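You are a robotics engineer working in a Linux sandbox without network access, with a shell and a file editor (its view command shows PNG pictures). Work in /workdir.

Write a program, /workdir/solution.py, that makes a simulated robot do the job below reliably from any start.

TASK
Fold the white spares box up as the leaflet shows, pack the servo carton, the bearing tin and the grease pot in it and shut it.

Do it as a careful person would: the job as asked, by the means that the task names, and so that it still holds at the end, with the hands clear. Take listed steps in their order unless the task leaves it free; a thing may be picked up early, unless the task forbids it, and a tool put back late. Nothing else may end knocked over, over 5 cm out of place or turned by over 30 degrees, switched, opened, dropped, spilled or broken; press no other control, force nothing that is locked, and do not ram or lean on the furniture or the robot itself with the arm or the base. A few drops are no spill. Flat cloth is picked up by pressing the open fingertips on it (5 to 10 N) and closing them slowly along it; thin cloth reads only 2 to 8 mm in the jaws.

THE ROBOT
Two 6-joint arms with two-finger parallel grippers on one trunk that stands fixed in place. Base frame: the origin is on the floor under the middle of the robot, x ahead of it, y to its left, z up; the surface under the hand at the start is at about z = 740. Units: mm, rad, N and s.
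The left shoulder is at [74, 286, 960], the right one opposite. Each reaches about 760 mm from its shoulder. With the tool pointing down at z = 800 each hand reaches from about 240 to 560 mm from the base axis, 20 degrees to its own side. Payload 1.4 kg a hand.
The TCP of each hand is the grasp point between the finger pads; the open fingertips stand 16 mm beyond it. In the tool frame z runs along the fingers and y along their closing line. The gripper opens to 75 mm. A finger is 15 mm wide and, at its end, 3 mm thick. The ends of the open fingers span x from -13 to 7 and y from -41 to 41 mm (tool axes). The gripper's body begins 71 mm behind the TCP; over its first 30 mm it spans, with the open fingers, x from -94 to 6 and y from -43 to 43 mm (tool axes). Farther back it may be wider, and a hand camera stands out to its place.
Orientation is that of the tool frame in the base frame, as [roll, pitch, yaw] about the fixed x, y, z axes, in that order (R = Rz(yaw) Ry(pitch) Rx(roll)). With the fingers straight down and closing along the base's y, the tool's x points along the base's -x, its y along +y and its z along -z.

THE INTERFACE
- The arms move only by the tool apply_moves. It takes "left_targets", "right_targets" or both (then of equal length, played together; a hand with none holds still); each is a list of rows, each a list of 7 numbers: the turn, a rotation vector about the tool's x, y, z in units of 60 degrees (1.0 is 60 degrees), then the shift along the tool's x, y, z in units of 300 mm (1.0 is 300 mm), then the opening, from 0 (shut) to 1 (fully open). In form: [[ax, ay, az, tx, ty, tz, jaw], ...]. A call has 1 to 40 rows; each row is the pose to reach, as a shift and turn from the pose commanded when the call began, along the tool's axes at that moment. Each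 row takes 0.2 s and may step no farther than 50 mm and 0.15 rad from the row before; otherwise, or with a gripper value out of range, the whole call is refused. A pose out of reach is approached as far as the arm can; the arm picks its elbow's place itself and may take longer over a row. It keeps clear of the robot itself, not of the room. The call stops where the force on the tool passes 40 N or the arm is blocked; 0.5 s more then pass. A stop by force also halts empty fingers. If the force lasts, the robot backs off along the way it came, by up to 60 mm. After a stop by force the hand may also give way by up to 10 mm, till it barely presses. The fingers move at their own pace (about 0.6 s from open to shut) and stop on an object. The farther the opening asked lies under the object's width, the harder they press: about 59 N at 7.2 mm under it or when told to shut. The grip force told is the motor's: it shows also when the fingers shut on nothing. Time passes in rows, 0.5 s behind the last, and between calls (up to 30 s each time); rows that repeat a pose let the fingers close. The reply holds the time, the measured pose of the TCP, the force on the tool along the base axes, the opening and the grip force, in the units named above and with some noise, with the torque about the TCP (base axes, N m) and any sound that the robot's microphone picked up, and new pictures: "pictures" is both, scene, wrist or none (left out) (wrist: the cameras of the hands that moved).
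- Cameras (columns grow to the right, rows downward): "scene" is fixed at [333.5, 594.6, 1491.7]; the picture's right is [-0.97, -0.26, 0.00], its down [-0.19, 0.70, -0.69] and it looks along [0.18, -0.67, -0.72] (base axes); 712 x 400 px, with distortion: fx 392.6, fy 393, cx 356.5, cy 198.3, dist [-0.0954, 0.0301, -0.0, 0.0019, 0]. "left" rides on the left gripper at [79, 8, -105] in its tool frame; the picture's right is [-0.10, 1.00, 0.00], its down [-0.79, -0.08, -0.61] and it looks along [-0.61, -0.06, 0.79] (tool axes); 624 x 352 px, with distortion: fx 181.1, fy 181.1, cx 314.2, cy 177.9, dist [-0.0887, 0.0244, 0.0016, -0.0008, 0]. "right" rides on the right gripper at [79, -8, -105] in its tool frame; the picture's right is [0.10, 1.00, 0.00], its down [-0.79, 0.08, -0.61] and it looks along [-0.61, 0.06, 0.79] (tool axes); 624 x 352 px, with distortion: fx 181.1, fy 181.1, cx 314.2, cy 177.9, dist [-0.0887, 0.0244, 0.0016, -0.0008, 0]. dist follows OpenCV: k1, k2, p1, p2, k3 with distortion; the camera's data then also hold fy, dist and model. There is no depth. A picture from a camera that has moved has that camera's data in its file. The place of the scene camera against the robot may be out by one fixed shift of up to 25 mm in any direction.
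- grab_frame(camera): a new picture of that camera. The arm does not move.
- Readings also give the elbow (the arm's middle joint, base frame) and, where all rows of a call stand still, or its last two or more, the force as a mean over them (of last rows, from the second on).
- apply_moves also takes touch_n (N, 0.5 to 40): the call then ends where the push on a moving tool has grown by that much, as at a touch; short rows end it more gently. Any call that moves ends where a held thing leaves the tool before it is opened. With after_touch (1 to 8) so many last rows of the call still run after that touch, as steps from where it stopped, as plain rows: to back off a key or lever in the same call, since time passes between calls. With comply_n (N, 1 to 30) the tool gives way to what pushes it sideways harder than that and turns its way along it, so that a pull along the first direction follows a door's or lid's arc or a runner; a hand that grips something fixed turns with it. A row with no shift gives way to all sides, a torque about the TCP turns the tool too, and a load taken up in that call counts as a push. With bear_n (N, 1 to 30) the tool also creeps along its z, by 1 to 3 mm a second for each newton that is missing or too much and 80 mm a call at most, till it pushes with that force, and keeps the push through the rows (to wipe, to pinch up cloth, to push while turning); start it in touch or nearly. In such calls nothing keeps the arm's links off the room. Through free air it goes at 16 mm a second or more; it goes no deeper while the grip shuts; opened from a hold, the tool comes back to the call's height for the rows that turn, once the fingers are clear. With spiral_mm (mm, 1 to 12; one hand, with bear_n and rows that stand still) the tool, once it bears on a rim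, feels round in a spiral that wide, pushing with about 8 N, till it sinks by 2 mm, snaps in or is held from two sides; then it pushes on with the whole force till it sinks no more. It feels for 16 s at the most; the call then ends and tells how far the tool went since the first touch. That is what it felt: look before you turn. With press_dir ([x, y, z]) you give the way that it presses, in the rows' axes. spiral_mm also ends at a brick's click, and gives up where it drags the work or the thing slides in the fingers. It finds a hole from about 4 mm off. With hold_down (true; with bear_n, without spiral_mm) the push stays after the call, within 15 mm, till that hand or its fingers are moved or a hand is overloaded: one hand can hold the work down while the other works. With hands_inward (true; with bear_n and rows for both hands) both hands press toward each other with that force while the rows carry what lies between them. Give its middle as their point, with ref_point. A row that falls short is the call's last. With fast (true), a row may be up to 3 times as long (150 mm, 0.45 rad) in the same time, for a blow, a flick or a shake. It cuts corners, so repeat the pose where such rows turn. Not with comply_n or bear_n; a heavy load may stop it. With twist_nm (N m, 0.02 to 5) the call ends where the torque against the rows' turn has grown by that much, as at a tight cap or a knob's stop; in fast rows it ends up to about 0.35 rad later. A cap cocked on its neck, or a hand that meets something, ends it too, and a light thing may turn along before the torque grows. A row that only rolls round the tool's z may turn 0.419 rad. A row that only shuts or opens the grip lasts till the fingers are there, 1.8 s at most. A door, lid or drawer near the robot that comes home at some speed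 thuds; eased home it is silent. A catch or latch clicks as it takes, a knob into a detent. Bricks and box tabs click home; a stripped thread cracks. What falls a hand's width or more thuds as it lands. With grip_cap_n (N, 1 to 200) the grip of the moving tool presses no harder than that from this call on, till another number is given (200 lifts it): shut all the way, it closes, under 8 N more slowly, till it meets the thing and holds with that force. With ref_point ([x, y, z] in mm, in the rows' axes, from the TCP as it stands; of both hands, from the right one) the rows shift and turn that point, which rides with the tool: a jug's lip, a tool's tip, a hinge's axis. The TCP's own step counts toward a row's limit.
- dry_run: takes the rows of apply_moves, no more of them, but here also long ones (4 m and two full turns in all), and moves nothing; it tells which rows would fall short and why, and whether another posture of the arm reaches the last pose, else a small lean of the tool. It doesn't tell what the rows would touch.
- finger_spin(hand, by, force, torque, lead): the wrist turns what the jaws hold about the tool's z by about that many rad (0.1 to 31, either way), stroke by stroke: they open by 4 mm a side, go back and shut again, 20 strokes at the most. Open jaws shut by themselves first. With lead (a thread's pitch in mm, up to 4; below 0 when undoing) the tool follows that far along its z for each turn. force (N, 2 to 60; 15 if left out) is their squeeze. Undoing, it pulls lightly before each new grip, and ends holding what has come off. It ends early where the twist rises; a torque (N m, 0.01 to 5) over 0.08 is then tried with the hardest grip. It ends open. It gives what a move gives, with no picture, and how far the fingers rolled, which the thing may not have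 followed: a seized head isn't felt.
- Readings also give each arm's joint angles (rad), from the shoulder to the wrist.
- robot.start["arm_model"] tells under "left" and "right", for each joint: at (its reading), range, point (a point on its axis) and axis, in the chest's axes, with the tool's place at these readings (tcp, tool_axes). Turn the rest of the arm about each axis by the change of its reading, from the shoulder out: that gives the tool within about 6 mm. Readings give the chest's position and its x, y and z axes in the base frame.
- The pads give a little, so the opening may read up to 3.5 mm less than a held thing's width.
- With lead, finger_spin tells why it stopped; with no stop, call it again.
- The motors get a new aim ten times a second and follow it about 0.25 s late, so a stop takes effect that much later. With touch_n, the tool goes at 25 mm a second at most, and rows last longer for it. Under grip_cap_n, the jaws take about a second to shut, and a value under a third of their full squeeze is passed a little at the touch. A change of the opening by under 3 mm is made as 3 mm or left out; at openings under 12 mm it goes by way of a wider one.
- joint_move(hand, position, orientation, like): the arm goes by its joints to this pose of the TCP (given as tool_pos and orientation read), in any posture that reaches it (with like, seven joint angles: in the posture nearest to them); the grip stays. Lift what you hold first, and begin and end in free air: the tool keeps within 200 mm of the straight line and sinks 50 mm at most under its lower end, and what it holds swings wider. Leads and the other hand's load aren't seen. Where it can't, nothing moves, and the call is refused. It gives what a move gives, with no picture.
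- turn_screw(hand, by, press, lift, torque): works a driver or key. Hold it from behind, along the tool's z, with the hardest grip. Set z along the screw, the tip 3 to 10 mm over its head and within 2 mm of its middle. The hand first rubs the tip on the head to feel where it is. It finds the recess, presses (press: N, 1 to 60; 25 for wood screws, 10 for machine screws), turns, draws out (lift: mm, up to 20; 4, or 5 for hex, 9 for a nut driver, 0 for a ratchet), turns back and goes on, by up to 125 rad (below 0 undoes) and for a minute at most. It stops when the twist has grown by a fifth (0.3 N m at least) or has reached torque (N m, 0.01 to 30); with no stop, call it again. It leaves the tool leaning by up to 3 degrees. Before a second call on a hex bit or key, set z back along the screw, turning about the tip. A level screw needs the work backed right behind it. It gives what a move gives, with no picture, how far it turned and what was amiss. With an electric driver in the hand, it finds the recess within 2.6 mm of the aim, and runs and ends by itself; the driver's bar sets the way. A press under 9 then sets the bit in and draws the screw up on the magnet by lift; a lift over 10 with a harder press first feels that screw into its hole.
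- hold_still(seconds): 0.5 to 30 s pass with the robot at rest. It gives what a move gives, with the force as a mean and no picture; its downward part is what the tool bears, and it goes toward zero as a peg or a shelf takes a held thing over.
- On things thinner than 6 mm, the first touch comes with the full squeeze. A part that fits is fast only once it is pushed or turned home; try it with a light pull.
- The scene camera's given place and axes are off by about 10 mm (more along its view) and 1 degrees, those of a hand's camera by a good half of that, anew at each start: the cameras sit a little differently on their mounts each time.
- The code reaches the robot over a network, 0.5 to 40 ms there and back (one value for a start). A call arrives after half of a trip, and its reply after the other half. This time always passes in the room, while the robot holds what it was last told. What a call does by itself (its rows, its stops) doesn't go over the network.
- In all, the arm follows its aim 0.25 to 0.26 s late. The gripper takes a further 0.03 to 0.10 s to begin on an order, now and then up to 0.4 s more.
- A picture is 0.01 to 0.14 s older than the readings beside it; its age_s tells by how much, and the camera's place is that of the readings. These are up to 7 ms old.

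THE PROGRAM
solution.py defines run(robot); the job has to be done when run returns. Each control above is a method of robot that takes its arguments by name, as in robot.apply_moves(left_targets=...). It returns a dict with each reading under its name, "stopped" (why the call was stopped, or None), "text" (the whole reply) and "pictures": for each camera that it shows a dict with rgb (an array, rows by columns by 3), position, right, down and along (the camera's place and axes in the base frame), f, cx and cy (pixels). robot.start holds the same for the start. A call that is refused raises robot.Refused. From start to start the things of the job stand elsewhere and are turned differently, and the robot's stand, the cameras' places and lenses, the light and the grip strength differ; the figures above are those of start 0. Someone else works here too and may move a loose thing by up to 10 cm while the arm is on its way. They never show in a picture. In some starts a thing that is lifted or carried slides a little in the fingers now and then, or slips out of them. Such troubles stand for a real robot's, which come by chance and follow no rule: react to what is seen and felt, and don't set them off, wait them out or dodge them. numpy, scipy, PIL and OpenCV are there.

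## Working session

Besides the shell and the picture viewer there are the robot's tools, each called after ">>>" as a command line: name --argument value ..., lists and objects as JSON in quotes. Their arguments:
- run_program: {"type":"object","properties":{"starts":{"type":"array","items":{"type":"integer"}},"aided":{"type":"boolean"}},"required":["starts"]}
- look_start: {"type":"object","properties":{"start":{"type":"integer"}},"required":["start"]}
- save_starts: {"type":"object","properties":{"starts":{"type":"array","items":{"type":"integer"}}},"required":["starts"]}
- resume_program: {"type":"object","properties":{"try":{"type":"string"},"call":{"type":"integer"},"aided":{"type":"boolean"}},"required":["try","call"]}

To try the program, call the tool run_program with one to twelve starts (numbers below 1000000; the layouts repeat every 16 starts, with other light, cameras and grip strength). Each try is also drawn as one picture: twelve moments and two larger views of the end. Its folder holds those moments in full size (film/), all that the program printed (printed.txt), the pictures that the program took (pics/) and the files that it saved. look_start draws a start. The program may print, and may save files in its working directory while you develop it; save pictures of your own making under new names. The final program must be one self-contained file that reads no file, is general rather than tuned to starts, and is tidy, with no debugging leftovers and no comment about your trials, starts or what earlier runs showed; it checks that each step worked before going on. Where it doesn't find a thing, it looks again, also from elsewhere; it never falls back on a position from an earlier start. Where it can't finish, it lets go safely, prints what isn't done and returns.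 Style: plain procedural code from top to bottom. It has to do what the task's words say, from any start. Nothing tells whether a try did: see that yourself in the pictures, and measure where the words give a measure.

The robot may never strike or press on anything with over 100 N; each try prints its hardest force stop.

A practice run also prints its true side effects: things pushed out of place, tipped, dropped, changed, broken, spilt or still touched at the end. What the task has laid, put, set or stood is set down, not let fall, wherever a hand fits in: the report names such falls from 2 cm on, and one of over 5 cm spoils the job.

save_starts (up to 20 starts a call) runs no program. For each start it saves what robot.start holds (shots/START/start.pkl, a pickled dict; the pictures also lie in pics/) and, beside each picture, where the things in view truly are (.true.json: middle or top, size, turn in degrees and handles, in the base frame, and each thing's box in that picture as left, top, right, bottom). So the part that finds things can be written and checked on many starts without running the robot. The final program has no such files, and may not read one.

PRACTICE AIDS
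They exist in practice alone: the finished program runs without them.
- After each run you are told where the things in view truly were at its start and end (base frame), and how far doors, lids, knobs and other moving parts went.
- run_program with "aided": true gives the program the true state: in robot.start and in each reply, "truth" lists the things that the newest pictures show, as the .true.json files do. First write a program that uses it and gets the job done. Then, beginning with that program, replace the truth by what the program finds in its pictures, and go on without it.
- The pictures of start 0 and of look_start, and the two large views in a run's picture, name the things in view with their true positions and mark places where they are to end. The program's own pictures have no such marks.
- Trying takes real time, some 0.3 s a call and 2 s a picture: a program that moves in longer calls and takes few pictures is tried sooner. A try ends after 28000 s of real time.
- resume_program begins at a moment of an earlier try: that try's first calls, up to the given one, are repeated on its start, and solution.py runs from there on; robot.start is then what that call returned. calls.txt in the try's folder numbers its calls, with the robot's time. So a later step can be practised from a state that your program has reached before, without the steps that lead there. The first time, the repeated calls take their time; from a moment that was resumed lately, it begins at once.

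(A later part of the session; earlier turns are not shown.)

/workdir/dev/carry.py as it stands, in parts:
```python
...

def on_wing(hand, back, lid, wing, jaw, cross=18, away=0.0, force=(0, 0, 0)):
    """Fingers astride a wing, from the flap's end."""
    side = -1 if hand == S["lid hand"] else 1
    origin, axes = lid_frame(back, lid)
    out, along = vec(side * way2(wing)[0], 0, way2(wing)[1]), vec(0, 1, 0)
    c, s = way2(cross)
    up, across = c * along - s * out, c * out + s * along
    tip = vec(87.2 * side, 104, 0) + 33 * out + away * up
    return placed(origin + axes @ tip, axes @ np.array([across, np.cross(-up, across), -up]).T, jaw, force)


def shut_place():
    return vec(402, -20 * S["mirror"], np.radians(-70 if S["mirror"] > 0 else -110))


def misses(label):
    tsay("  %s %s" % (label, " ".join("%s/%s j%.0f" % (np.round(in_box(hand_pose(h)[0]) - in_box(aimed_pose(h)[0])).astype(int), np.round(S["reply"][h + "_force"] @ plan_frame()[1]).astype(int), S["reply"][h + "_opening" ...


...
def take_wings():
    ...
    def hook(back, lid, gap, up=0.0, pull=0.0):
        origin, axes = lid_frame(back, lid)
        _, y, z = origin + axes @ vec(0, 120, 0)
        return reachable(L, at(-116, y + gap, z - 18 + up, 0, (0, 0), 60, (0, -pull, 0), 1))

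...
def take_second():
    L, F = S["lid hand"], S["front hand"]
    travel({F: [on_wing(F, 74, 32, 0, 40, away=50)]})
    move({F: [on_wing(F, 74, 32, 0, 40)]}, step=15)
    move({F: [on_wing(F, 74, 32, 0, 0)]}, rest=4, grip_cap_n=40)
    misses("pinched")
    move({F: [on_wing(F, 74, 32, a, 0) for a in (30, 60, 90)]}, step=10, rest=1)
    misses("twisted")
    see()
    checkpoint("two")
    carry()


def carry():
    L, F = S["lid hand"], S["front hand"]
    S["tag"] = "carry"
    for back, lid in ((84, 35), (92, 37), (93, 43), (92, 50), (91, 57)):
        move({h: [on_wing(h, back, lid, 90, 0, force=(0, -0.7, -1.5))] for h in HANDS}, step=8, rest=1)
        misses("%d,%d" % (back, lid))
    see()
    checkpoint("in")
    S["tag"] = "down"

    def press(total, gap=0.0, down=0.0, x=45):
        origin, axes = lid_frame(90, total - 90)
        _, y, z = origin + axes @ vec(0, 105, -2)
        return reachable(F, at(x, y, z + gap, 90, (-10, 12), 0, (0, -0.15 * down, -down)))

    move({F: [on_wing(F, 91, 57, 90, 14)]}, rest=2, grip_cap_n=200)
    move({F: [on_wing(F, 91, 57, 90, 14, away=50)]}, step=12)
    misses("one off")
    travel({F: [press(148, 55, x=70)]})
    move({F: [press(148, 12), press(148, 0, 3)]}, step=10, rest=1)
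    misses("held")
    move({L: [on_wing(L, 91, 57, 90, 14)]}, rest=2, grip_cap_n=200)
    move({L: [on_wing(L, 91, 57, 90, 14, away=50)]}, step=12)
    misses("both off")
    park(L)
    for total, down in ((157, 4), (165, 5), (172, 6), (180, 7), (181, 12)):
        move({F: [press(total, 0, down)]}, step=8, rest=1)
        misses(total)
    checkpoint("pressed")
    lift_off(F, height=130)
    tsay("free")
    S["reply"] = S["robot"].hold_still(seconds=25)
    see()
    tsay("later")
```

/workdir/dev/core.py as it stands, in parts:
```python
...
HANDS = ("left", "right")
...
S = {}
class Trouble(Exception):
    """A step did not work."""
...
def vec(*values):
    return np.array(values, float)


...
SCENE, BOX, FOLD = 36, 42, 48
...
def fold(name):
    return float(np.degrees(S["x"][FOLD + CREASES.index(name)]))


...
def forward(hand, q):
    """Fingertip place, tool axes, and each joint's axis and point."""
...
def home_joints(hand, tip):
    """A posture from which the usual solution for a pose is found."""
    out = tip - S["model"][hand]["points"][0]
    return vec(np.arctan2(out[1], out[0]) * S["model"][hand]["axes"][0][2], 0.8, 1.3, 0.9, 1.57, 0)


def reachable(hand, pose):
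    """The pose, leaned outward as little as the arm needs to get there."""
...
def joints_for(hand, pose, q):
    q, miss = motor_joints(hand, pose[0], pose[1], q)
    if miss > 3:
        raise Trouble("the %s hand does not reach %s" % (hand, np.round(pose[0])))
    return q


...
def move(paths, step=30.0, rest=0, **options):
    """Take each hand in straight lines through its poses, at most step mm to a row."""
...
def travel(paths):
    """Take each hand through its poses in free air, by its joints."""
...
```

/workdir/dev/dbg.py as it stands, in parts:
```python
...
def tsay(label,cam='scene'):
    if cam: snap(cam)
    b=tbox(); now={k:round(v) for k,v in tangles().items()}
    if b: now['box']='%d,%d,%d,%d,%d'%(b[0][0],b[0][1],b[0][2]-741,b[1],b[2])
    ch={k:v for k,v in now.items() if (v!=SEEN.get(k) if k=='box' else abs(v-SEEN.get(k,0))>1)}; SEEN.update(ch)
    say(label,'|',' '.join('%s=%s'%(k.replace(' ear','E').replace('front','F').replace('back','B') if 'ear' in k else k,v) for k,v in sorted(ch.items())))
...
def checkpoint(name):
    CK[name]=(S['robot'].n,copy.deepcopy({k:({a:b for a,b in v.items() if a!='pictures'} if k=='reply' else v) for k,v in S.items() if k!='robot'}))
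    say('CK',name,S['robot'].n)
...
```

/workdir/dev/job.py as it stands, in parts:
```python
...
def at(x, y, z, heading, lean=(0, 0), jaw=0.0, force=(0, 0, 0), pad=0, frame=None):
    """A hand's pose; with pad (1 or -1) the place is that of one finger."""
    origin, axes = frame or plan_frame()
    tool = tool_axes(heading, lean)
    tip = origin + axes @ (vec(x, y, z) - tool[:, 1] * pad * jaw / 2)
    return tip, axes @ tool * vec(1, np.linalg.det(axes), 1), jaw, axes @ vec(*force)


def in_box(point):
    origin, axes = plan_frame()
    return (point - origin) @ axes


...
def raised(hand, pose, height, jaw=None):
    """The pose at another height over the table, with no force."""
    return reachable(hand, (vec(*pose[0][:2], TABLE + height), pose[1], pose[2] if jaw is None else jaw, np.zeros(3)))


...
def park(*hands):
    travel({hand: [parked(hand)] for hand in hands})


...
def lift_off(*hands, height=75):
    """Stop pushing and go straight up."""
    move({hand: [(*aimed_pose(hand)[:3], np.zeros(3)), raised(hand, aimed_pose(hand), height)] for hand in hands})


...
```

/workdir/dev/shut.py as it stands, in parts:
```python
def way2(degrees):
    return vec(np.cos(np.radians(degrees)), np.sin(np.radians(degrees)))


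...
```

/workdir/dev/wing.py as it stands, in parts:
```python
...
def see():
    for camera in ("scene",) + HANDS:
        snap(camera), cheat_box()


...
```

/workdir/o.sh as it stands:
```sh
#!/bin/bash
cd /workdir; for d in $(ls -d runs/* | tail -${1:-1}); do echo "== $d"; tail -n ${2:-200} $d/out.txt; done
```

```bash
cd /workdir && python - <<'E'
s=open('dev/carry.py').read()
s=s.replace('jaw, cross=18, away','jaw, away').replace('c, s = way2(cross)','c, s = way2(12 if side < 0 else 2)')
s=s.replace('vec(402, -20 * S["mirror"], np.radians(-70 if S["mirror"] > 0 else -110))','vec(402, 0, np.radians(-78 if S["mirror"] > 0 else -102))').replace("74, 32","78, 33")
open('dev/carry.py','w').write(s)
E
python dev/dry.py 'setf(side=90,front_ear=90,back_ear=92,front=90,top=83,inner=96,back=46,lid=20,wing=0,flap=104)
def see(): pass
turn_box2()' 388 -63 0 1;  ./mk.sh dev/core.py dev/job.py dev/lid.py dev/nip.py dev/shut.py dev/wing.py dev/carry.py dev/x5.py dev/dbg.py && ./rs.py 44 bent turn_box2
```

```text
turn          9s joint=2(r6@turn_box2:949) far=-505(rj5) r:front=-6(finger@turn_box2:948) r:top=-7(finger@turn_box2:948) r:inner=-7(finger@turn_box2:948) r:front ear+=-4(tip@turn_box2:949)
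take         29s arms=24(j5/j5) joint=2(r6@lift_off:64<let_go:650) far=-516(lfback) l:wing-=-2(tip@take_wings:968<turn_box2:954) r:front=-3(finger@let_go:649<take_wings:976) r:top=-4(finger@let_go:649<take_wings:976) r:inner=-4(finger@let_go:649<take_wings:976) r:front ear+=0(finger@let_go:649<take_wings:976)
carry         6s arms=33(j5/j5) beam=15(C:lcam) far=-419(rfback)
down         19s arms=24(j5/j5) beam=-7(C:lcam@carry:1018<take_second:993) far=-416(rfback)
try 044_start0 call 326
```

```bash
cd /workdir && python - <<'E'
s=open('dev/carry.py').read()
s=s.replace('vec(402, 0,','vec(418, -10 * S["mirror"],').replace("90, 14, away=50)]","90, 14, away=30), raised(H, on_wing(H, 91, 57, 90, 14, away=36), 165)]")
s=s.replace("move({F: [on_wing(F, 91, 57, 90, 14, away=30), raised(H, on_wing(H,","move({F: [on_wing(F, 91, 57, 90, 14, away=30), raised(F, on_wing(F,").replace("raised(H, on_wing(H,","raised(L, on_wing(L,")
open('dev/carry.py','w').write(s)
E
python dev/dry.py 'setf(side=90,front_ear=90,back_ear=92,front=90,top=83,inner=96,back=46,lid=20,wing=0,flap=104)
def see(): pass
turn_box2()' 388 -63 0 1;  ./mk.sh dev/core.py dev/job.py dev/lid.py dev/nip.py dev/shut.py dev/wing.py dev/carry.py dev/x5.py dev/dbg.py && ./rs.py 44 bent turn_box2
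```

```text
turn          9s joint=7(r6@turn_box2:949) far=-505(rj5) r:front=-6(finger@turn_box2:948) r:top=-7(finger@turn_box2:948) r:inner=-7(finger@turn_box2:948) r:front ear+=-3(finger@turn_box2:948)
take         29s arms=25(j5/j5) joint=7(r6@lift_off:64<let_go:650) far=-527(lfback) l:wing-=-1(tip@take_wings:968<turn_box2:954) r:front=-3(finger@let_go:649<take_wings:976) r:top=-4(finger@let_go:649<take_wings:976) r:inner=-4(finger@let_go:649<take_wings:976) r:front ear+=0(finger@let_go:649<take_wings:976)
carry         6s arms=36(j5/j5) beam=31(C:lcam) far=-435(rfback)
down         21s arms=36(j5/j5) beam=17(C:lcam) far=-432(rfback)
try 044_start0 call 326
```

>>> resume_program --try "044_start0" --call 326 --aided true

```text
start 0: the program ran to its end; ended at 613 s after 40 calls; force stops 0; side effects: spares box left dust is still touched; picture: runs/047_start0/film.png
truly, at the start (base frame, mm): white spares box middle [419.0, -33.0, 741.0], turned 28.0 degrees; servo carton middle [520.0, -328.0, 750.0], turned 93.0 degrees; white spares box inside top [418.0, -31.0, 743.0], turned 28.0 degrees; bearing tin middle [435.0, -281.0, 749.0], turned -64.0 degrees; grease pot middle [580.0, -243.0, 750.0], turned -107.0 degrees; white spares box left back ear middle [269.0, -1.0, 741.0], turned to 0.0 degrees (shut 90.0, open 0.0); white spares box left lid wing middle [231.0, 90.0, 741.0], turned to 0.0 degrees (shut 90.0, open 0.0); white spares box back wall middle [372.0, 55.0, 741.0], turned to -0.0 degrees (shut 90.0, open 0.0); white spares box lid middle [326.0, 138.0, 741.0], turned to -0.0 degrees (shut 90.0, open 0.0); white spares box left front ear middle [364.0, -177.0, 741.0], turned to -0.0 degrees (shut 90.0, open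 0.0); white spares box left side middle [316.0, -89.0, 741.0], turned to 0.0 degrees (shut 90.0, open 0.0); white spares box lid flap middle [284.0, 217.0, 741.0], turned to 0.0 degrees (shut 90.0, open 0.0); white spares box right lid wing middle [418.0, 191.0, 741.0], turned to 0.0 degrees (shut 90.0, open 0.0); white spares box right back ear middle [475.0, 110.0, 741.0], turned to 0.0 degrees (shut 90.0, open 0.0); white spares box wall top middle [480.0, -146.0, 741.0], turned to -0.0 degrees (shut 90.0, open 0.0); white spares box inner wall middle [494.0, -171.0, 741.0], turned to -0.0 degrees (shut 90.0, open 0.0)
truly, at the end (base frame, mm): white spares box middle [529.0, -52.0, 792.0], turned -6.0 degrees; servo carton middle [520.0, -328.0, 750.0], turned 93.0 degrees; white spares box inside top [528.0, -50.0, 793.0], turned -6.0 degrees; bearing tin middle [435.0, -281.0, 749.0], turned -64.0 degrees; grease pot middle [580.0, -243.0, 750.0], turned -107.0 degrees; white spares box wall top middle [493.0, -119.0, 835.0], turned to 80.8 degrees (shut 90.0, open 0.0); white spares box left lid wing middle [393.0, 16.0, 821.0], turned to 33.7 degrees (shut 90.0, open 0.0); white spares box inner wall middle [507.0, -117.0, 814.0], turned to 98.3 degrees (shut 90.0, open 0.0); white spares box front wall middle [507.0, -124.0, 813.0], turned to 89.5 degrees (shut 90.0, open 0.0); white spares box right side middle [591.0, -59.0, 864.0], turned to 88.8 degrees (shut 90.0, open 0.0); white spares box left front ear middle [455.0, -115.0, 779.0], turned to 89.6 degrees (shut 90.0, open 0.0); white spares box left side middle [439.0, -42.0, 762.0], turned to 88.8 degrees (shut 90.0, open 0.0); white spares box lid flap middle [447.0, -29.0, 918.0], turned to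 103.9 degrees (shut 90.0, open 0.0); white spares box lid middle [478.0, 17.0, 880.0], turned to 55.5 degrees (shut 90.0, open 0.0); white spares box left back ear middle [470.0, 25.0, 778.0], turned to 91.5 degrees (shut 90.0, open 0.0); white spares box right back ear middle [575.0, 13.0, 848.0], turned to 92.3 degrees (shut 90.0, open 0.0)
truly, parts that move: white spares box left back ear turns from 90 (shut) to 0 (open) degrees: 0 at the start, 0 to 92.1 on the way, 91.5 at the end; white spares box left lid wing turns from 90 (shut) to 0 (open) degrees: 0 at the start, 0 to 86.8 on the way, 33.7 at the end; white spares box back wall turns from 90 (shut) to 0 (open) degrees: -0 at the start, -0 to 90.6 on the way, 63.4 at the end; white spares box lid turns from 90 (shut) to 0 (open) degrees: -0 at the start, -0 to 64.8 on the way, 55.5 at the end; white spares box left front ear turns from 90 (shut) to 0 (open) degrees: -0 at the start, -0 to 90 on the way, 89.6 at the end; white spares box left side turns from 90 (shut) to 0 (open) degrees: 0 at the start, 0 to 89 on the way, 88.8 at the end; white spares box lid flap turns from 90 (shut) to 0 (open) degrees: 0 at the start, 0 to 172 on the way, 103.9 at the end; white spares box right lid wing turns from 90 (shut) to 0 (open) degrees: 0 at the start, 0 to 0.2 on the way, 0.2 at the end
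```

```bash
cd /workdir && ./o.sh
```

```text
== runs/047_start0
turned | back=45 BE+=93 BE-=92 box=416,-32,1,-80,0 front=90 FE-=90 inner=99 lid=19 side+=89 side-=89 top=82
CK turned 333
  hooked [-2 -6 -5]/[3 2 1] j59 [1 1 0]/[ 2 -1  7] j9 | box=416,-32,1,-81,0 flap=104 lid=29 wing-=2
  pinched [-5 -2  1]/[-3 -1  0] j2 [1 1 0]/[2 0 6] j9 | box=416,-32,1,-80,0 flap=169 lid=27 wing-=0
!! stopped stopped in row 16 (left hand): the held thing left the tool; the comma
  twisted [-6 12  3]/[-1  3  2] j2 [ 2 -1  1]/[ 2 -1  6] j9 | box=411,-30,0,-78,0 flap=142 wing-=87
CK one 346
  pinched [0 5 4]/[2 2 2] j2 [ 0 -2 -2]/[0 0 0] j0 | back=66 box=447,-59,4,-54,2 flap=122 lid=30 wing-=63
  twisted [0 5 4]/[2 1 3] j2 [-1 -1  0]/[-1 -2  0] j0 | box=448,-59,4,-53,2
CK two 353
  84,35 [-3  4  6]/[-4  0  2] j2 [ -1 -11 -12]/[1 2 0] j0 | box=498,-67,11,-23,7 flap=117 FE+=90 lid=33 wing-=58
  92,37 [-5  6  8]/[0 1 7] j2 [ -1 -12 -12]/[ 0  1 -1] j0 | box=497,-66,20,-22,12 flap=115 lid=42
  93,43 [-7  3 10]/[-1  0  6] j2 [ -2 -12 -14]/[1 1 0] j0 | box=495,-66,26,-23,16 flap=113 lid=46 wing-=55
  92,50 [-8  4 10]/[-1 -1  6] j2 [ -3 -12 -14]/[1 1 0] j0 | box=494,-67,30,-23,19 flap=111 lid=56
  91,57 [-8  4  9]/[-4  0  4] j2 [ -3 -13 -15]/[0 1 0] j0 | box=493,-68,36,-24,23 flap=109 lid=65 wing-=52
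CK in 361
  one off [-5  4  8]/[-2  2  4] j2 [ 0  0 -4]/[ 0 -1 -1] j14 | back=63 box=529,-51,51,-6,33 flap=104 lid=56 wing-=34
  held [-5  4  8]/[-3  3  4] j2 [-3 -5 -5]/[-4 -4  0] j0 | box=529,-52,51,-6,34
EXC Trouble('the left hand does not reach [383. -11. 820.]') [('run', 1795), ('turn_box2', 1657), ('take_wings', 1683), ('take_second', 1696), ('carry', 1720), ('move', 350), ('joints_for', 267)]
at exc | 
CK end 366
```

```bash
cd /workdir/dev; python view.py -; python view.py - 0:9
```

```text
0 s turn  | 1 l turn  | 2 r turn  | 3 s take  | 4 l take  | 5 r take  | 6 s take  | 7 l take  | 8 r take  | 9 s carry  | 10 l carry  | 11 r carry  | 12 s exc 
```

View /workdir/pics/a.png

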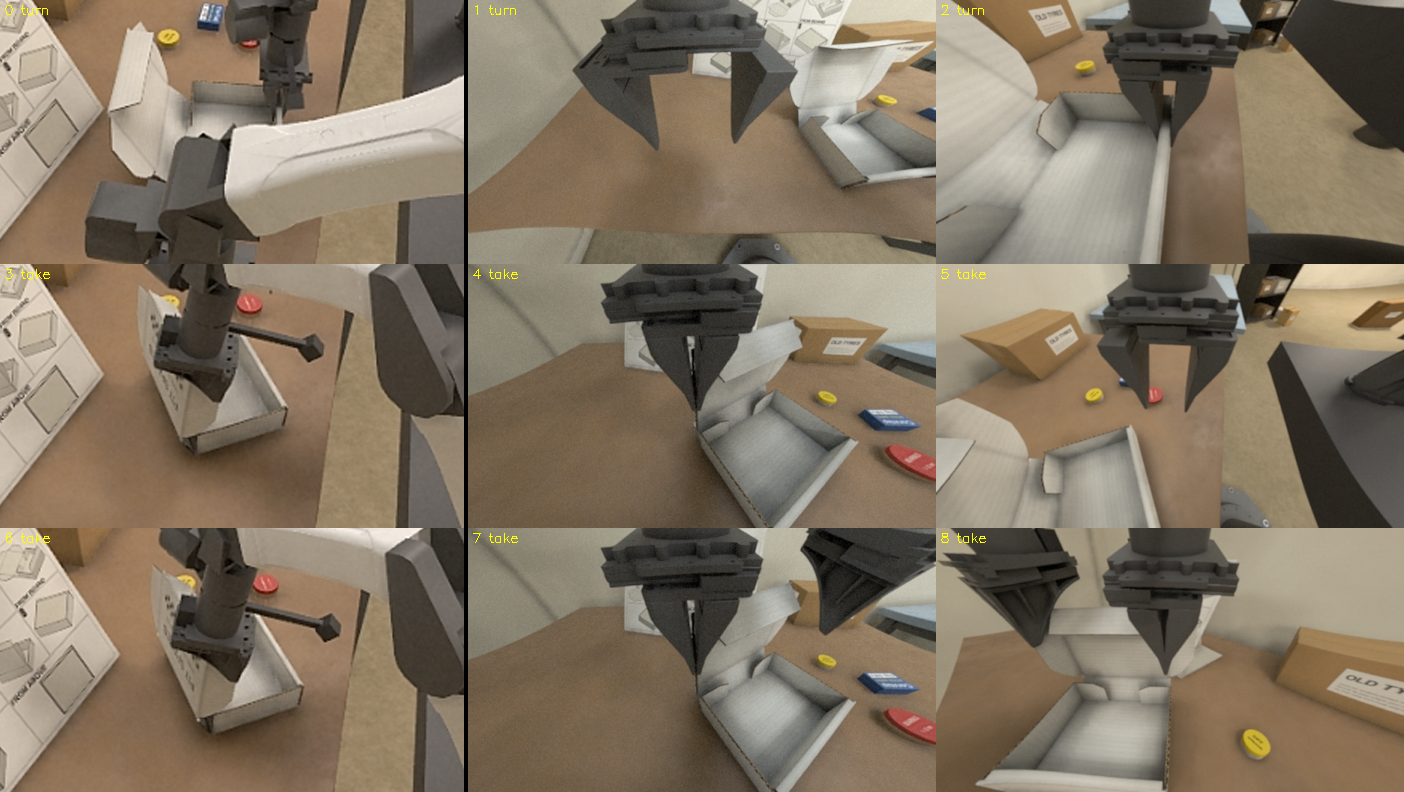

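```bash
cd /workdir
python - <<'E'
s=open('dev/carry.py').read()
s=s.replace('c, s = way2(12 if side < 0 else 2)','c, s = way2(2)').replace("vec(87.2 * side, 104, 0) + 33 * out","vec(87.2 * side, 106, 0) + 34 * out").replace("at(-116, y + gap, z - 18 + up","at(-122, y + gap, z - 14 + up")
s=s.replace('''    move({L: [on_wing(L, 78, 33, a, 0) for a in (0, 30, 60, 90)]}, step=10, rest=1)
    misses("twisted")
''','''    move({L: [on_wing(L, 78, 33, 0, 0, force=(0, -0.5, -2))]})
''')
s=s.replace("0, 40, away=50","0, 55, away=50").replace("0, 40)]}, step=15","0, 55)]}, step=15")
s=s.replace("move({F: [on_wing(F, 78, 33, a, 0) for a in (30, 60, 90)]}, step=10, rest=1)","""if S["reply"][F + "_opening"] < 1:
        raise Trouble("missed")
    move({h: [on_wing(h, 78, 33, a, 0, force=(0, -0.3, -1)) for a in (0, 30, 60, 90)] for h in HANDS}, step=10, rest=1)""")
s=s.replace("at(x, y, z + gap, 90, (-10, 12)","at(x, y, z + gap, 90, (-10, 18)")
s=s.replace("        move({F: [press(total, 0, down)]}, step=8, rest=1)","        move({F: [press(total, 0, down)]}, step=8, rest=1)")
s=s.replace("    park(L)\n","    park(L)\n    checkpoint('alone')\n")
open('dev/carry.py','w').write(s)
E
python dev/dry.py 'setf(side=90,front_ear=90,back_ear=92,front=90,top=83,inner=96,back=46,lid=20,wing=0,flap=104)
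def see(): pass
turn_box2()' 388 -63 0 1;  ./mk.sh dev/core.py dev/job.py dev/lid.py dev/nip.py dev/shut.py dev/wing.py dev/carry.py dev/x5.py dev/dbg.py && ./rs.py 47 turned take_wings
```

```text
turn          9s joint=7(r6@turn_box2:949) far=-505(rj5) r:front=-6(finger@turn_box2:948) r:top=-7(finger@turn_box2:948) r:inner=-7(finger@turn_box2:948) r:front ear+=-3(finger@turn_box2:948)
take         26s arms=1(C:j5/j5@take_second:990<take_wings:979) joint=7(r6@lift_off:64<let_go:650) far=-525(lfback) l:wing-=0(tip@take_wings:968<turn_box2:954) r:front=-3(finger@let_go:649<take_wings:975) r:top=-4(finger@let_go:649<take_wings:975) r:inner=-4(finger@let_go:649<take_wings:975) r:front ear+=0(finger@let_go:649<take_wings:975)
carry         6s arms=34(j5/j5) beam=26(C:lcam) far=-433(rfback)
down         21s arms=35(j5/j5) beam=7(C:lcam@carry:1019<take_second:994) far=-421(rfback)
try 047_start0 call 333
```

```bash
cd /workdir && cat dev/job.py dev/lid.py dev/nip.py dev/shut.py dev/wing.py dev/carry.py | sed -n '990p;1019p'; cat > /tmp/scan.py <<'E'
S['x'][[BOX,BOX+1,BOX+5]]=shut_place()
for a in (0,15,30,45,60,90):
  Q={h:joints_for(h,on_wing(h,78,33,a,0),home_joints(h,vec(400,0,900))) for h in HANDS}
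  print(a,[np.round(in_box(forward(h,Q[h])[3][j])) for h in HANDS for j in (3,4)])
E
python dev/dry.py "$(cat /tmp/scan.py)" 400 0 90 1
```

```text
    move({h: [on_wing(h, 78, 33, a, 0, force=(0, -0.3, -1)) for a in (0, 30, 60, 90)] for h in HANDS}, step=10, rest=1)
    move({L: [on_wing(L, 91, 57, 90, 14, away=30), raised(L, on_wing(L, 91, 57, 90, 14, away=36), 165)]}, step=12)
0 [array([-83., -29., 391.]), array([-42.,   7., 328.]), array([ 79., -41., 389.]), array([ 59.,  17., 332.])]
15 [array([-83., -25., 393.]), array([-43.,  12., 329.]), array([ 79., -37., 391.]), array([ 59.,  21., 333.])]
30 [array([-85., -21., 394.]), array([-44.,  15., 331.]), array([ 81., -33., 392.]), array([ 61.,  25., 334.])]
45 [array([-87., -18., 395.]), array([-47.,  19., 332.]), array([ 83., -29., 393.]), array([ 64.,  28., 335.])]
60 [array([-91., -16., 396.]), array([-51.,  22., 333.]), array([ 86., -27., 394.]), array([ 68.,  31., 336.])]
90 [array([-100.,  -15.,  397.]), array([-60.,  24., 334.]), array([ 94., -25., 395.]), array([ 76.,  33., 337.])]
```

```bash
cd /workdir && python - <<'E'
s=open('dev/carry.py').read()
s=s.replace('c, s = way2(2)','c, s = way2(-1.5)').replace("91, 57","91, 54").replace("press(148","press(145")
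s=s.replace("90, 14, away=30), raised(F, on_wing(F, 91, 54, 90, 14, away=36), 165)","90, 14, away=22), raised(F, on_wing(F, 84, 45, 90, 14, away=45), 175)")
s=s.replace("90, 14, away=30), raised(L, on_wing(L, 91, 54, 90, 14, away=36), 165)","90, 14, away=22), raised(L, on_wing(L, 84, 45, 90, 14, away=45), 175)")
open('dev/carry.py','w').write(s)
E
python dev/dry.py 'setf(side=90,front_ear=90,back_ear=92,front=90,top=83,inner=96,back=46,lid=20,wing=0,flap=104)
def see(): pass
turn_box2()' 388 -63 0 1;  ./mk.sh dev/core.py dev/job.py dev/lid.py dev/nip.py dev/shut.py dev/wing.py dev/carry.py dev/x5.py dev/dbg.py && ./rs.py 47 turned take_wings
```

```text
turn          9s joint=7(r6@turn_box2:949) far=-505(rj5) r:front=-6(finger@turn_box2:948) r:top=-7(finger@turn_box2:948) r:inner=-7(finger@turn_box2:948) r:front ear+=-3(finger@turn_box2:948)
take         26s arms=24(j5/j5) joint=7(r6@lift_off:64<let_go:650) far=-525(lfback) l:wing-=0(tip@take_wings:968<turn_box2:954) r:front=-3(finger@let_go:649<take_wings:975) r:top=-4(finger@let_go:649<take_wings:975) r:inner=-4(finger@let_go:649<take_wings:975) r:front ear+=0(finger@let_go:649<take_wings:975)
carry         6s arms=34(j5/j5) beam=28(C:lcam) far=-426(rfback)
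down         20s arms=35(j5/j5) beam=17(C:lcam) far=-422(rfback)
try 047_start0 call 333
```

>>> resume_program --try "047_start0" --call 333 --aided true

```text
start 0: the program ran to its end; ended at 643 s after 44 calls; force stops 0; side effects: none; picture: runs/048_start0/film.png
truly, at the start (base frame, mm): white spares box middle [419.0, -33.0, 741.0], turned 28.0 degrees; servo carton middle [520.0, -328.0, 750.0], turned 93.0 degrees; white spares box inside top [418.0, -31.0, 743.0], turned 28.0 degrees; bearing tin middle [435.0, -281.0, 749.0], turned -64.0 degrees; grease pot middle [580.0, -243.0, 750.0], turned -107.0 degrees; white spares box left back ear middle [269.0, -1.0, 741.0], turned to 0.0 degrees (shut 90.0, open 0.0); white spares box left lid wing middle [231.0, 90.0, 741.0], turned to 0.0 degrees (shut 90.0, open 0.0); white spares box back wall middle [372.0, 55.0, 741.0], turned to -0.0 degrees (shut 90.0, open 0.0); white spares box lid middle [326.0, 138.0, 741.0], turned to -0.0 degrees (shut 90.0, open 0.0); white spares box left front ear middle [364.0, -177.0, 741.0], turned to -0.0 degrees (shut 90.0, open 0.0); white spares box left side middle [316.0, -89.0, 741.0], turned to 0.0 degrees (shut 90.0, open 0.0); white spares box lid flap middle [284.0, 217.0, 741.0], turned to 0.0 degrees (shut 90.0, open 0.0); white spares box right lid wing middle [418.0, 191.0, 741.0], turned to 0.0 degrees (shut 90.0, open 0.0); white spares box right back ear middle [475.0, 110.0, 741.0], turned to 0.0 degrees (shut 90.0, open 0.0); white spares box wall top middle [480.0, -146.0, 741.0], turned to -0.0 degrees (shut 90.0, open 0.0); white spares box inner wall middle [494.0, -171.0, 741.0], turned to -0.0 degrees (shut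 90.0, open 0.0)
truly, at the end (base frame, mm): white spares box middle [309.0, -27.0, 741.0], turned -114.0 degrees; servo carton middle [520.0, -328.0, 750.0], turned 93.0 degrees; white spares box inside top [310.0, -28.0, 743.0], turned -114.0 degrees; bearing tin middle [435.0, -281.0, 749.0], turned -64.0 degrees; grease pot middle [580.0, -243.0, 750.0], turned -107.0 degrees; white spares box lid middle [326.0, -35.0, 835.0], turned to 51.7 degrees (shut 90.0, open 0.0); white spares box back wall middle [376.0, -58.0, 767.0], turned to 90.4 degrees (shut 90.0, open 0.0); white spares box right lid wing middle [277.0, -110.0, 822.0], turned to 86.3 degrees (shut 90.0, open 0.0); white spares box right back ear middle [346.0, -114.0, 768.0], turned to 92.6 degrees (shut 90.0, open 0.0); white spares box lid flap middle [269.0, -9.0, 858.0], turned to 103.7 degrees (shut 90.0, open 0.0); white spares box left lid wing middle [349.0, 51.0, 822.0], turned to 86.3 degrees (shut 90.0, open 0.0); white spares box right side middle [271.0, -111.0, 767.0], turned to 88.6 degrees (shut 90.0, open 0.0); white spares box wall top middle [244.0, 2.0, 793.0], turned to 80.7 degrees (shut 90.0, open 0.0); white spares box left side middle [347.0, 56.0, 767.0], turned to 88.6 degrees (shut 90.0, open 0.0); white spares box inner wall middle [247.0, 0.0, 768.0], turned to 98.4 degrees (shut 90.0, open 0.0); white spares box front wall middle [241.0, 3.0, 767.0], turned to 89.5 degrees (shut 90.0, open 0.0)
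truly, parts that move: white spares box left back ear turns from 90 (shut) to 0 (open) degrees: 0 at the start, 0 to 91.6 on the way, 91.5 at the end; white spares box left lid wing turns from 90 (shut) to 0 (open) degrees: 0 at the start, 0 to 89.6 on the way, 86.3 at the end; white spares box back wall turns from 90 (shut) to 0 (open) degrees: -0 at the start, -0 to 90.4 on the way, 90.4 at the end; white spares box lid turns from 90 (shut) to 0 (open) degrees: -0 at the start, -0 to 52.6 on the way, 51.7 at the end; white spares box left front ear turns from 90 (shut) to 0 (open) degrees: -0 at the start, -0 to -0 on the way, -0 at the end; white spares box left side turns from 90 (shut) to 0 (open) degrees: 0 at the start, 0 to 88.9 on the way, 88.6 at the end; white spares box lid flap turns from 90 (shut) to 0 (open) degrees: 0 at the start, 0 to 143.5 on the way, 103.7 at the end; white spares box right lid wing turns from 90 (shut) to 0 (open) degrees: 0 at the start, 0 to 88.9 on the way, 86.3 at the end
```

```bash
cd /workdir && ./o.sh
```

```text
== runs/048_start0
  hooked [-3 -6 -4]/[0 2 0] j59 [1 1 1]/[2 1 7] j9 | back=72 BE+=93 BE-=92 box=416,-32,1,-80,0 flap=104 front=90 inner=99 lid=29 side+=89 side-=89 top=82 wing-=2
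  pinched [-2 -3 -3]/[-4 -1 -1] j2 [1 1 1]/[2 0 7] j9 | back=84 box=416,-32,1,-81,0 lid=27 wing-=0
CK one 343
  pinched [-3 -2 -3]/[ 0 -1  1] j2 [ 0 -1 -3]/[-1  0  1] j2 | back=82 box=415,-32,0,-81,0
  twisted [-4  3 -1]/[3 4 2] j2 [1 6 0]/[ 1 -2  1] j2 | back=77 box=412,-31,0,-82,0 flap=144 lid=31 wing+=87 wing-=89
CK two 350
  84,35 [-1  1  1]/[0 3 2] j2 [0 4 2]/[0 1 1] j2 | box=408,-31,0,-83,0
  92,37 [-1  2  2]/[1 3 4] j2 [0 4 3]/[0 2 1] j2 | box=407,-31,0,-83,0 lid=35 wing+=89
  93,43 [-1  2  4]/[1 1 4] j2 [0 4 4]/[0 2 1] j2 | box=407,-32,0,-83,0 lid=42
  92,50 [0 0 4]/[-2 -1  6] j2 [0 3 4]/[0 1 3] j2 | box=406,-32,0,-83,0 lid=48
  91,54 [0 0 4]/[-1 -1  4] j2 [0 3 5]/[0 1 3] j2 | box=407,-33,0,-83,0 lid=52
CK in 358
  one off [0 1 4]/[0 0 4] j2 [ 1 -1 -1]/[ 1 -1 -1] j14 | back=89 box=408,-33,1,-82,0 flap=141 wing+=86
  held [0 1 3]/[-1 -1  4] j2 [-2 13  4]/[0 3 4] j0 | box=408,-32,0,-82,0
  both off [0 1 0]/[ 0 -1 -1] j14 [ 2  1 -3]/[1 1 2] j0 | box=396,-46,0,-93,0 flap=104 wing-=86
CK alone 365
  157 [-3  0  1]/[ 0 -3  0] j74 [  6 -12 -10]/[0 2 1] j0 | box=347,-44,0,-105,0
  165 [-3  0  1]/[ 0 -1 -1] j74 [  9 -17 -17]/[1 0 0] j0 | box=317,-35,0,-112,0
  172 [-3  0  1]/[ 0 -3 -1] j74 [ 10 -19 -14]/[ 1 -1  4] j0 | box=305,-30,0,-116,0
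  180 [-3  0  1]/[ 0 -2  0] j74 [ 10 -18   0]/[ 2 -1 15] j0 | box=305,-30,1,-116,0
  181 [-3  0  1]/[ 0 -1 -1] j74 [ 10 -17   2]/[ 2  0 22] j0 | box=306,-29,1,-116,0
CK pressed 370
free | box=309,-27,0,-114,0
later | 
CK end 377
```

```bash
cd /workdir
python - <<'E'
s=open('dev/carry.py').read()
a=s.index('    S["tag"] = "down"')
s=s[:a]+'''    push_shut()


def push_shut():
    L, F = S["lid hand"], S["front hand"]
    S["tag"] = "down"

    def cradle(total, down=0.0, out=0.0, width=26):
        elevation = np.interp(total, (145, 165, 180), (104, 112, 100))
        corner = vec(74.1, 52.5) + 137.5 * way2(total) + 2 * way2(total - 45)
        q, p = width * way2(total - elevation)
        y, z = corner + (q * way2(total + 90) - p * way2(total)) / 2 + out * way2(elevation)
        return reachable(F, at(30, y, z, 180, (-8, elevation - 90), width, (0, 0, -down)))

    move({F: [on_wing(F, 91, 54, 90, 14)]}, rest=2, grip_cap_n=200)
    move({F: [on_wing(F, 91, 54, 90, 14, away=22), raised(F, on_wing(F, 84, 45, 90, 14, away=45), 185)]}, step=12)
    misses("one off")
    travel({F: [cradle(143, out=45, width=40)]})
    move({F: [cradle(143, out=8, width=36), cradle(143, 2)]}, step=10, rest=1)
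    misses("held")
    move({L: [on_wing(L, 91, 54, 90, 14)]}, rest=2, grip_cap_n=200)
    move({L: [on_wing(L, 91, 54, 90, 14, away=22), raised(L, on_wing(L, 84, 45, 90, 14, away=45), 175)]}, step=12)
    misses("both off")
    park(L)
    checkpoint('alone')
    for total, down in ((150, 4), (157, 4), (165, 5), (172, 6), (180, 7), (181, 12)):
        move({F: [cradle(total, down)]}, step=8, rest=1)
        misses(total)
    checkpoint("pressed")
    lift_off(F, height=130)
    tsay("free")
    S["reply"] = S["robot"].hold_still(seconds=25)
    see()
    tsay("later")
'''
s=s.replace("at(30, y, z, 180,","at(30, y, z, HEAD,")
s="\nHEAD=180\n"+s
open('dev/carry.py','w').write(s)
E
for h in 180 0; do python dev/dry.py 'setf(side=90,front_ear=90,back_ear=92,front=90,top=83,inner=96,back=90,lid=52,wing=88,flap=104)
def see(): pass
HEAD='$h'
for h in HANDS: p=on_wing(h,91,54,90,0); S["aim"][h]=joints_for(h,p,home_joints(h,p[0]))
push_shut()' 410 -16 -81 1; done
```

```text
down         23s arms=-28(j5/wrist@push_shut:1028) beam=12(C:lcam@push_shut:1028) far=-374(lfback) r:flap=-12(finger@push_shut:1033) r:wing+=1(tip@push_shut:1021) r:lid=-4(finger@push_shut:1033) l:flap=-1(finger@push_shut:1027) l:wing-=1(tip@push_shut:1027) r:front=2(tip@push_shut:1033) r:top=-4(tip@push_shut:1033) r:inner=-4(tip@push_shut:1033) r:front ear+=5(tip@push_shut:1033)
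TROUBLE the right hand does not reach [368. -53. 836.] [('push_shut', 1033), ('cradle', 1019), ('reachable', -442)]
down         15s arms=-19(j5/cam@push_shut:1024) joint=0(r6@push_shut:1033) beam=12(C:lcam@push_shut:1028) far=-374(lfback) r:flap=-3(finger@push_shut:1033) r:wing+=1(tip@push_shut:1021) r:lid=-3(finger@push_shut:1033) l:flap=-1(finger@push_shut:1027) l:wing-=1(tip@push_shut:1027)
```

```bash
cd /workdir && python - <<'E'
s=open('dev/carry.py').read()
s=s.replace("\nHEAD=180\n","").replace("reachable(F, at(30, y, z, HEAD, (-8, elevation - 90)","reachable(L, at(0, y, z, 0, (0, elevation - 90)")
a=s.index("    move({F: [on_wing(F, 91, 54, 90, 14)]}"); b=s.index("    checkpoint('alone')")
s=s[:a]+'''    move({h: [on_wing(h, 91, 54, 90, 14)] for h in HANDS}, rest=2, grip_cap_n=200)
    move({h: [on_wing(h, 91, 54, 90, 14, away=22), raised(h, on_wing(h, 84, 45, 90, 14, away=45), 185)] for h in HANDS}, step=12)
    misses("both off")
    park(F)
    see()
    total = fold("back") + fold("lid")
    travel({L: [cradle(total, out=45, width=40)]})
    move({L: [cradle(total, out=8, width=36), cradle(total, 2)]}, step=10, rest=1)
    misses("held")
'''+s[b:]
s=s.replace("move({F: [cradle(total, down)]}","move({L: [cradle(total, down)]}").replace("lift_off(F, height=130)","lift_off(L, height=130)")
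open('dev/carry.py','w').write(s)
E
python dev/dry.py 'setf(side=90,front_ear=90,back_ear=92,front=90,top=83,inner=96,back=90,lid=52,wing=88,flap=104)
def see(): pass
for h in HANDS: p=on_wing(h,91,54,90,0); S["aim"][h]=joints_for(h,p,home_joints(h,p[0]))
push_shut()' 410 -16 -81 1; ./mk.sh dev/core.py dev/job.py dev/lid.py dev/nip.py dev/shut.py dev/wing.py dev/carry.py dev/x5.py dev/dbg.py && ./rs.py 48 in push_shut
```

```text
down         20s arms=31(j5/j5) joint=22(l4) beam=12(C:lcam@push_shut:1020) far=-369(rfback) l:flap=-14(fback@push_shut:1030) l:wing-=1(tip@push_shut:1019) r:flap=-1(finger@push_shut:1019) r:wing+=1(tip@push_shut:1019) l:lid=-5(finger@push_shut:1030) l:front=2(tip@push_shut:1030) l:top=-4(tip@push_shut:1030) l:inner=-4(tip@push_shut:1030) l:wing+=0(fback@push_shut:1030)
try 048_start0 call 358
```

>>> resume_program --try "048_start0" --call 358 --aided true

```text
start 0: the program ran to its end; ended at 643 s after 21 calls; force stops 0; side effects: none; picture: runs/049_start0/film.png
truly, at the start (base frame, mm): white spares box middle [419.0, -33.0, 741.0], turned 28.0 degrees; servo carton middle [520.0, -328.0, 750.0], turned 93.0 degrees; white spares box inside top [418.0, -31.0, 743.0], turned 28.0 degrees; bearing tin middle [435.0, -281.0, 749.0], turned -64.0 degrees; grease pot middle [580.0, -243.0, 750.0], turned -107.0 degrees; white spares box left back ear middle [269.0, -1.0, 741.0], turned to 0.0 degrees (shut 90.0, open 0.0); white spares box left lid wing middle [231.0, 90.0, 741.0], turned to 0.0 degrees (shut 90.0, open 0.0); white spares box back wall middle [372.0, 55.0, 741.0], turned to -0.0 degrees (shut 90.0, open 0.0); white spares box lid middle [326.0, 138.0, 741.0], turned to -0.0 degrees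 (shut 90.0, open 0.0); white spares box left front ear middle [364.0, -177.0, 741.0], turned to -0.0 degrees (shut 90.0, open 0.0); white spares box left side middle [316.0, -89.0, 741.0], turned to 0.0 degrees (shut 90.0, open 0.0); white spares box lid flap middle [284.0, 217.0, 741.0], turned to 0.0 degrees (shut 90.0, open 0.0); white spares box right lid wing middle [418.0, 191.0, 741.0], turned to 0.0 degrees (shut 90.0, open 0.0); white spares box right back ear middle [475.0, 110.0, 741.0], turned to 0.0 degrees (shut 90.0, open 0.0); white spares box wall top middle [480.0, -146.0, 741.0], turned to -0.0 degrees (shut 90.0, open 0.0); white spares box inner wall middle [494.0, -171.0, 741.0], turned to -0.0 degrees (shut 90.0, open 0.0)
truly, at the end (base frame, mm): white spares box middle [416.0, -31.0, 741.0], turned -84.0 degrees; servo carton middle [520.0, -328.0, 750.0], turned 93.0 degrees; bearing tin middle [435.0, -281.0, 749.0], turned -64.0 degrees; grease pot middle [580.0, -243.0, 750.0], turned -107.0 degrees; white spares box wall top middle [345.0, -39.0, 793.0], turned to 80.8 degrees (shut 90.0, open 0.0); white spares box lid flap middle [356.0, -37.0, 779.0], turned to 103.3 degrees (shut 90.0, open 0.0); white spares box lid middle [420.0, -31.0, 796.0], turned to 86.6 degrees (shut 90.0, open 0.0); white spares box inner wall middle [349.0, -38.0, 768.0], turned to 98.3 degrees (shut 90.0, open 0.0); white spares box front wall middle [342.0, -39.0, 767.0], turned to 89.5 degrees (shut 90.0, open 0.0); white spares box right lid wing middle [425.0, -118.0, 777.0], turned to 87.7 degrees (shut 90.0, open 0.0); white spares box left lid wing middle [407.0, 56.0, 777.0], turned to 87.7 degrees (shut 90.0, open 0.0); white spares box right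 side middle [425.0, -123.0, 767.0], turned to 88.9 degrees (shut 90.0, open 0.0); white spares box left side middle [406.0, 60.0, 767.0], turned to 89.0 degrees (shut 90.0, open 0.0); white spares box back wall middle [489.0, -23.0, 767.0], turned to 90.5 degrees (shut 90.0, open 0.0); white spares box left back ear middle [479.0, 39.0, 767.0], turned to 91.3 degrees (shut 90.0, open 0.0); leaflet middle [780.0, 129.0, 873.0], turned -102.0 degrees
truly, parts that move: white spares box left back ear turns from 90 (shut) to 0 (open) degrees: 0 at the start, 0 to 91.6 on the way, 91.3 at the end; white spares box left lid wing turns from 90 (shut) to 0 (open) degrees: 0 at the start, 0 to 89.6 on the way, 87.7 at the end; white spares box back wall turns from 90 (shut) to 0 (open) degrees: -0 at the start, -0 to 90.5 on the way, 90.5 at the end; white spares box lid turns from 90 (shut) to 0 (open) degrees: -0 at the start, -0 to 86.6 on the way, 86.6 at the end; white spares box left front ear turns from 90 (shut) to 0 (open) degrees: -0 at the start, -0 to 89.7 on the way, 89.7 at the end; white spares box left side turns from 90 (shut) to 0 (open) degrees: 0 at the start, 0 to 89 on the way, 89 at the end; white spares box lid flap turns from 90 (shut) to 0 (open) degrees: 0 at the start, 0 to 143.5 on the way, 103.3 at the end; white spares box right lid wing turns from 90 (shut) to 0 (open) degrees: 0 at the start, 0 to 88.9 on the way, 87.7 at the end
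```

```bash
cd /workdir && ./o.sh
```

```text
== runs/049_start0
  both off [-3  1 -3]/[-1  0 -1] j14 [1 2 0]/[ 0 -2  0] j14 | BE-=92 box=413,-33,0,-84,0 flap=104 front=90 FE-=90 inner=98 lid=52 side+=89 side-=89 top=81 wing+=86 wing-=86
  held [-2  0 -2]/[-1  0  2] j26 [ 1 -1  0]/[-1  0 -1] j75 | back=90
CK alone 366
  150 [-3 -1 -9]/[3 1 2] j26 [ 1 -1  1]/[0 0 0] j75 | box=416,-31,0,-84,0 lid=65
  157 [ -3  -2 -11]/[2 2 1] j26 [1 0 0]/[-1 -2  0] j75 | lid=73
  165 [ -3  -2 -11]/[2 1 1] j26 [1 0 0]/[-1 -1  0] j75 | lid=81
  172 [-4 -1 -6]/[-2 -1  3] j26 [1 0 0]/[-1 -1  0] j75 | lid=85 wing+=88 wing-=88
  180 [-4 -1  6]/[-2 -3 10] j26 [1 0 1]/[-1 -1 -1] j75 | 
  181 [-3 -1  7]/[ 2 -1 18] j26 [1 0 1]/[-1 -2  0] j75 | lid=87
CK pressed 372
free | 
later | 
CK end 379
```

```bash
cd /workdir
cd dev; python view.py - 3:6 b
```

```text
(no output)
```

View /workdir/pics/a.png

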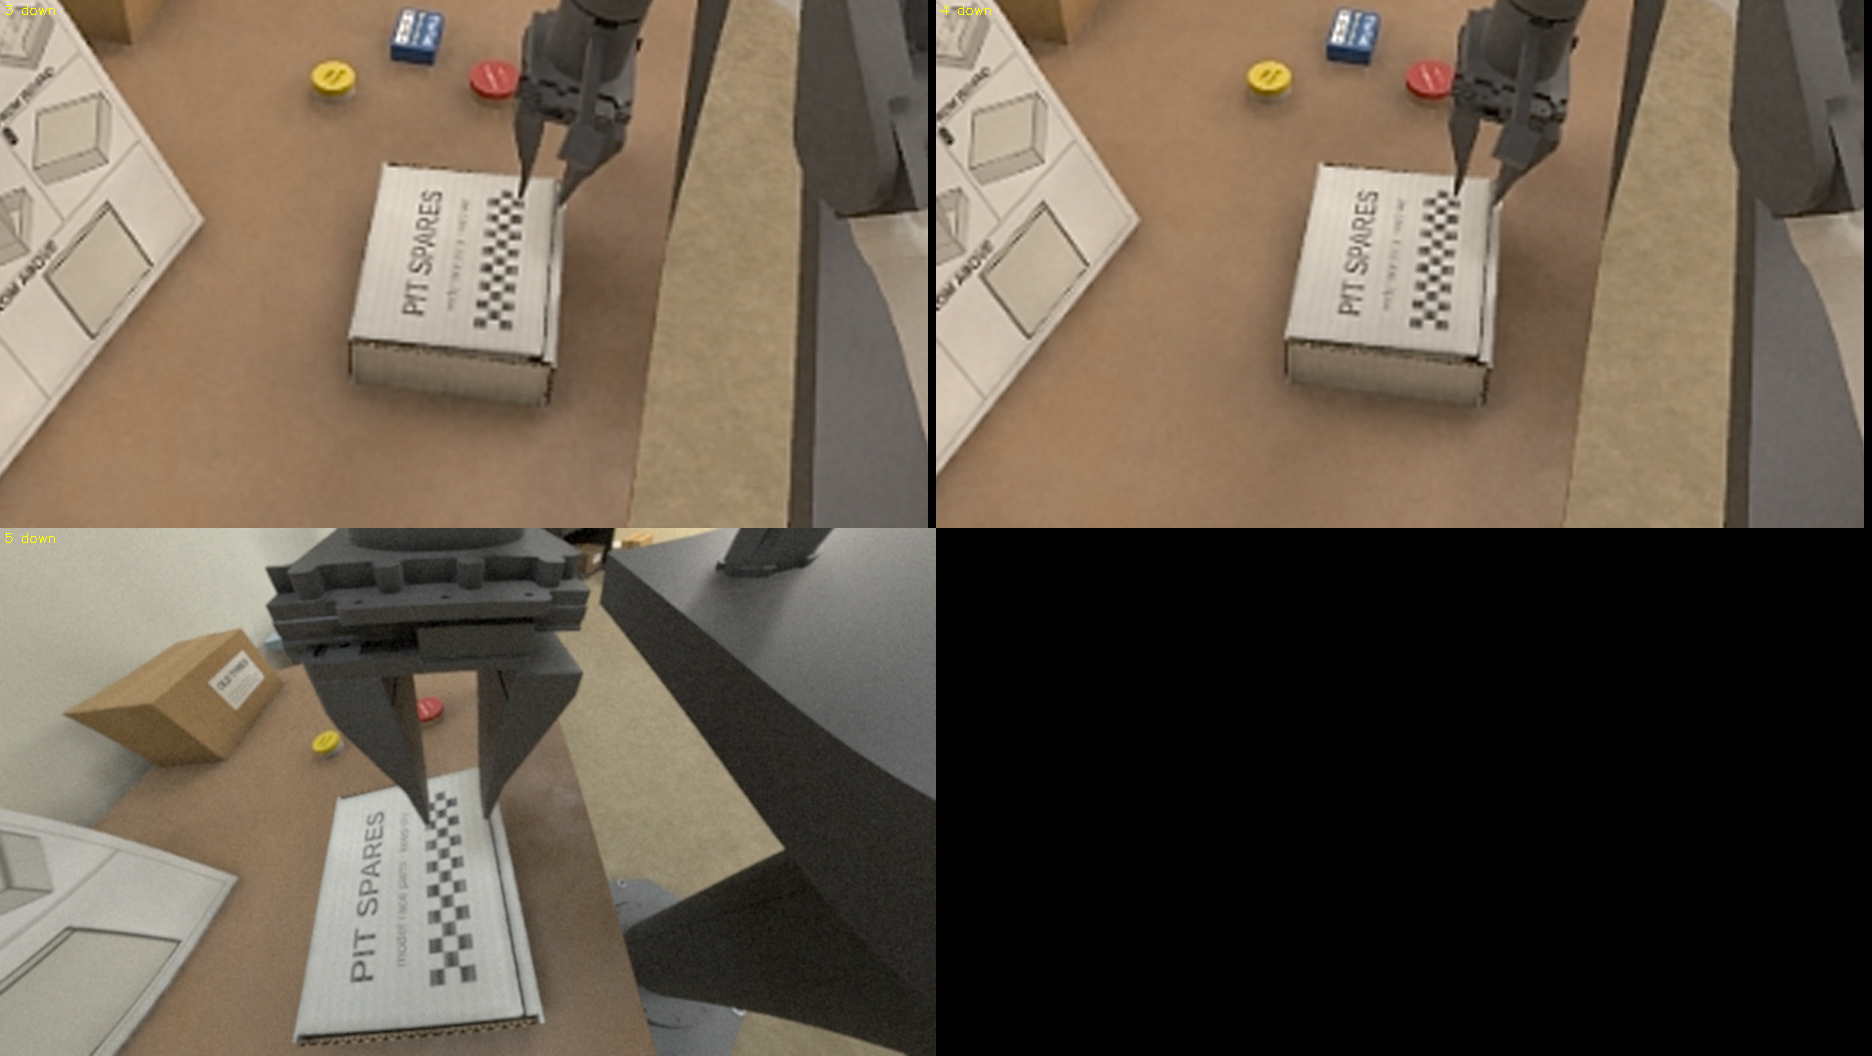

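```bash
cd /workdir/dev; for r in 21 24 31 33 44; do echo "run $r: $(python view.py $r | cut -c1-900)"; done
```

```text
run 21: 0 l side- (201, 240) | 1 r side- (181, 232) | 2 l back ear+ (179, 272) | 3 r back ear+ (171, 235) | 4 l front ear+ (152, 253) | 5 r front ear+ (145, 257) | 6 s front  | 7 s front 
run 24: 0 l back ear- (128, 193) | 1 l back ear+ (112, 194) | 2 l back ear+ (200, 269) | 3 r back ear+ (161, 231) | 4 r front ear- (96, 120) | 5 r front ear+ (142, 241) | 6 l front ear+ (161, 241) | 7 r front ear+ (151, 255) | 8 s front  | 9 s front 
run 31: 0 l exc  | 1 l exc (94, 225) | 2 r exc (72, 303) | 3 s exc 
run 33: 0 l back (103, 190) | 1 s back  | 2 s back  | 3 s back 
run 44: 0 s back  | 1 s flap  | 2 l flap  | 3 s flap  | 4 l flap  | 5 r flap  | 6 s pre  | 7 s pre  | 8 l pre  | 9 r pre  | 10 s turn  | 11 l turn  | 12 r turn  | 13 s exc 
```

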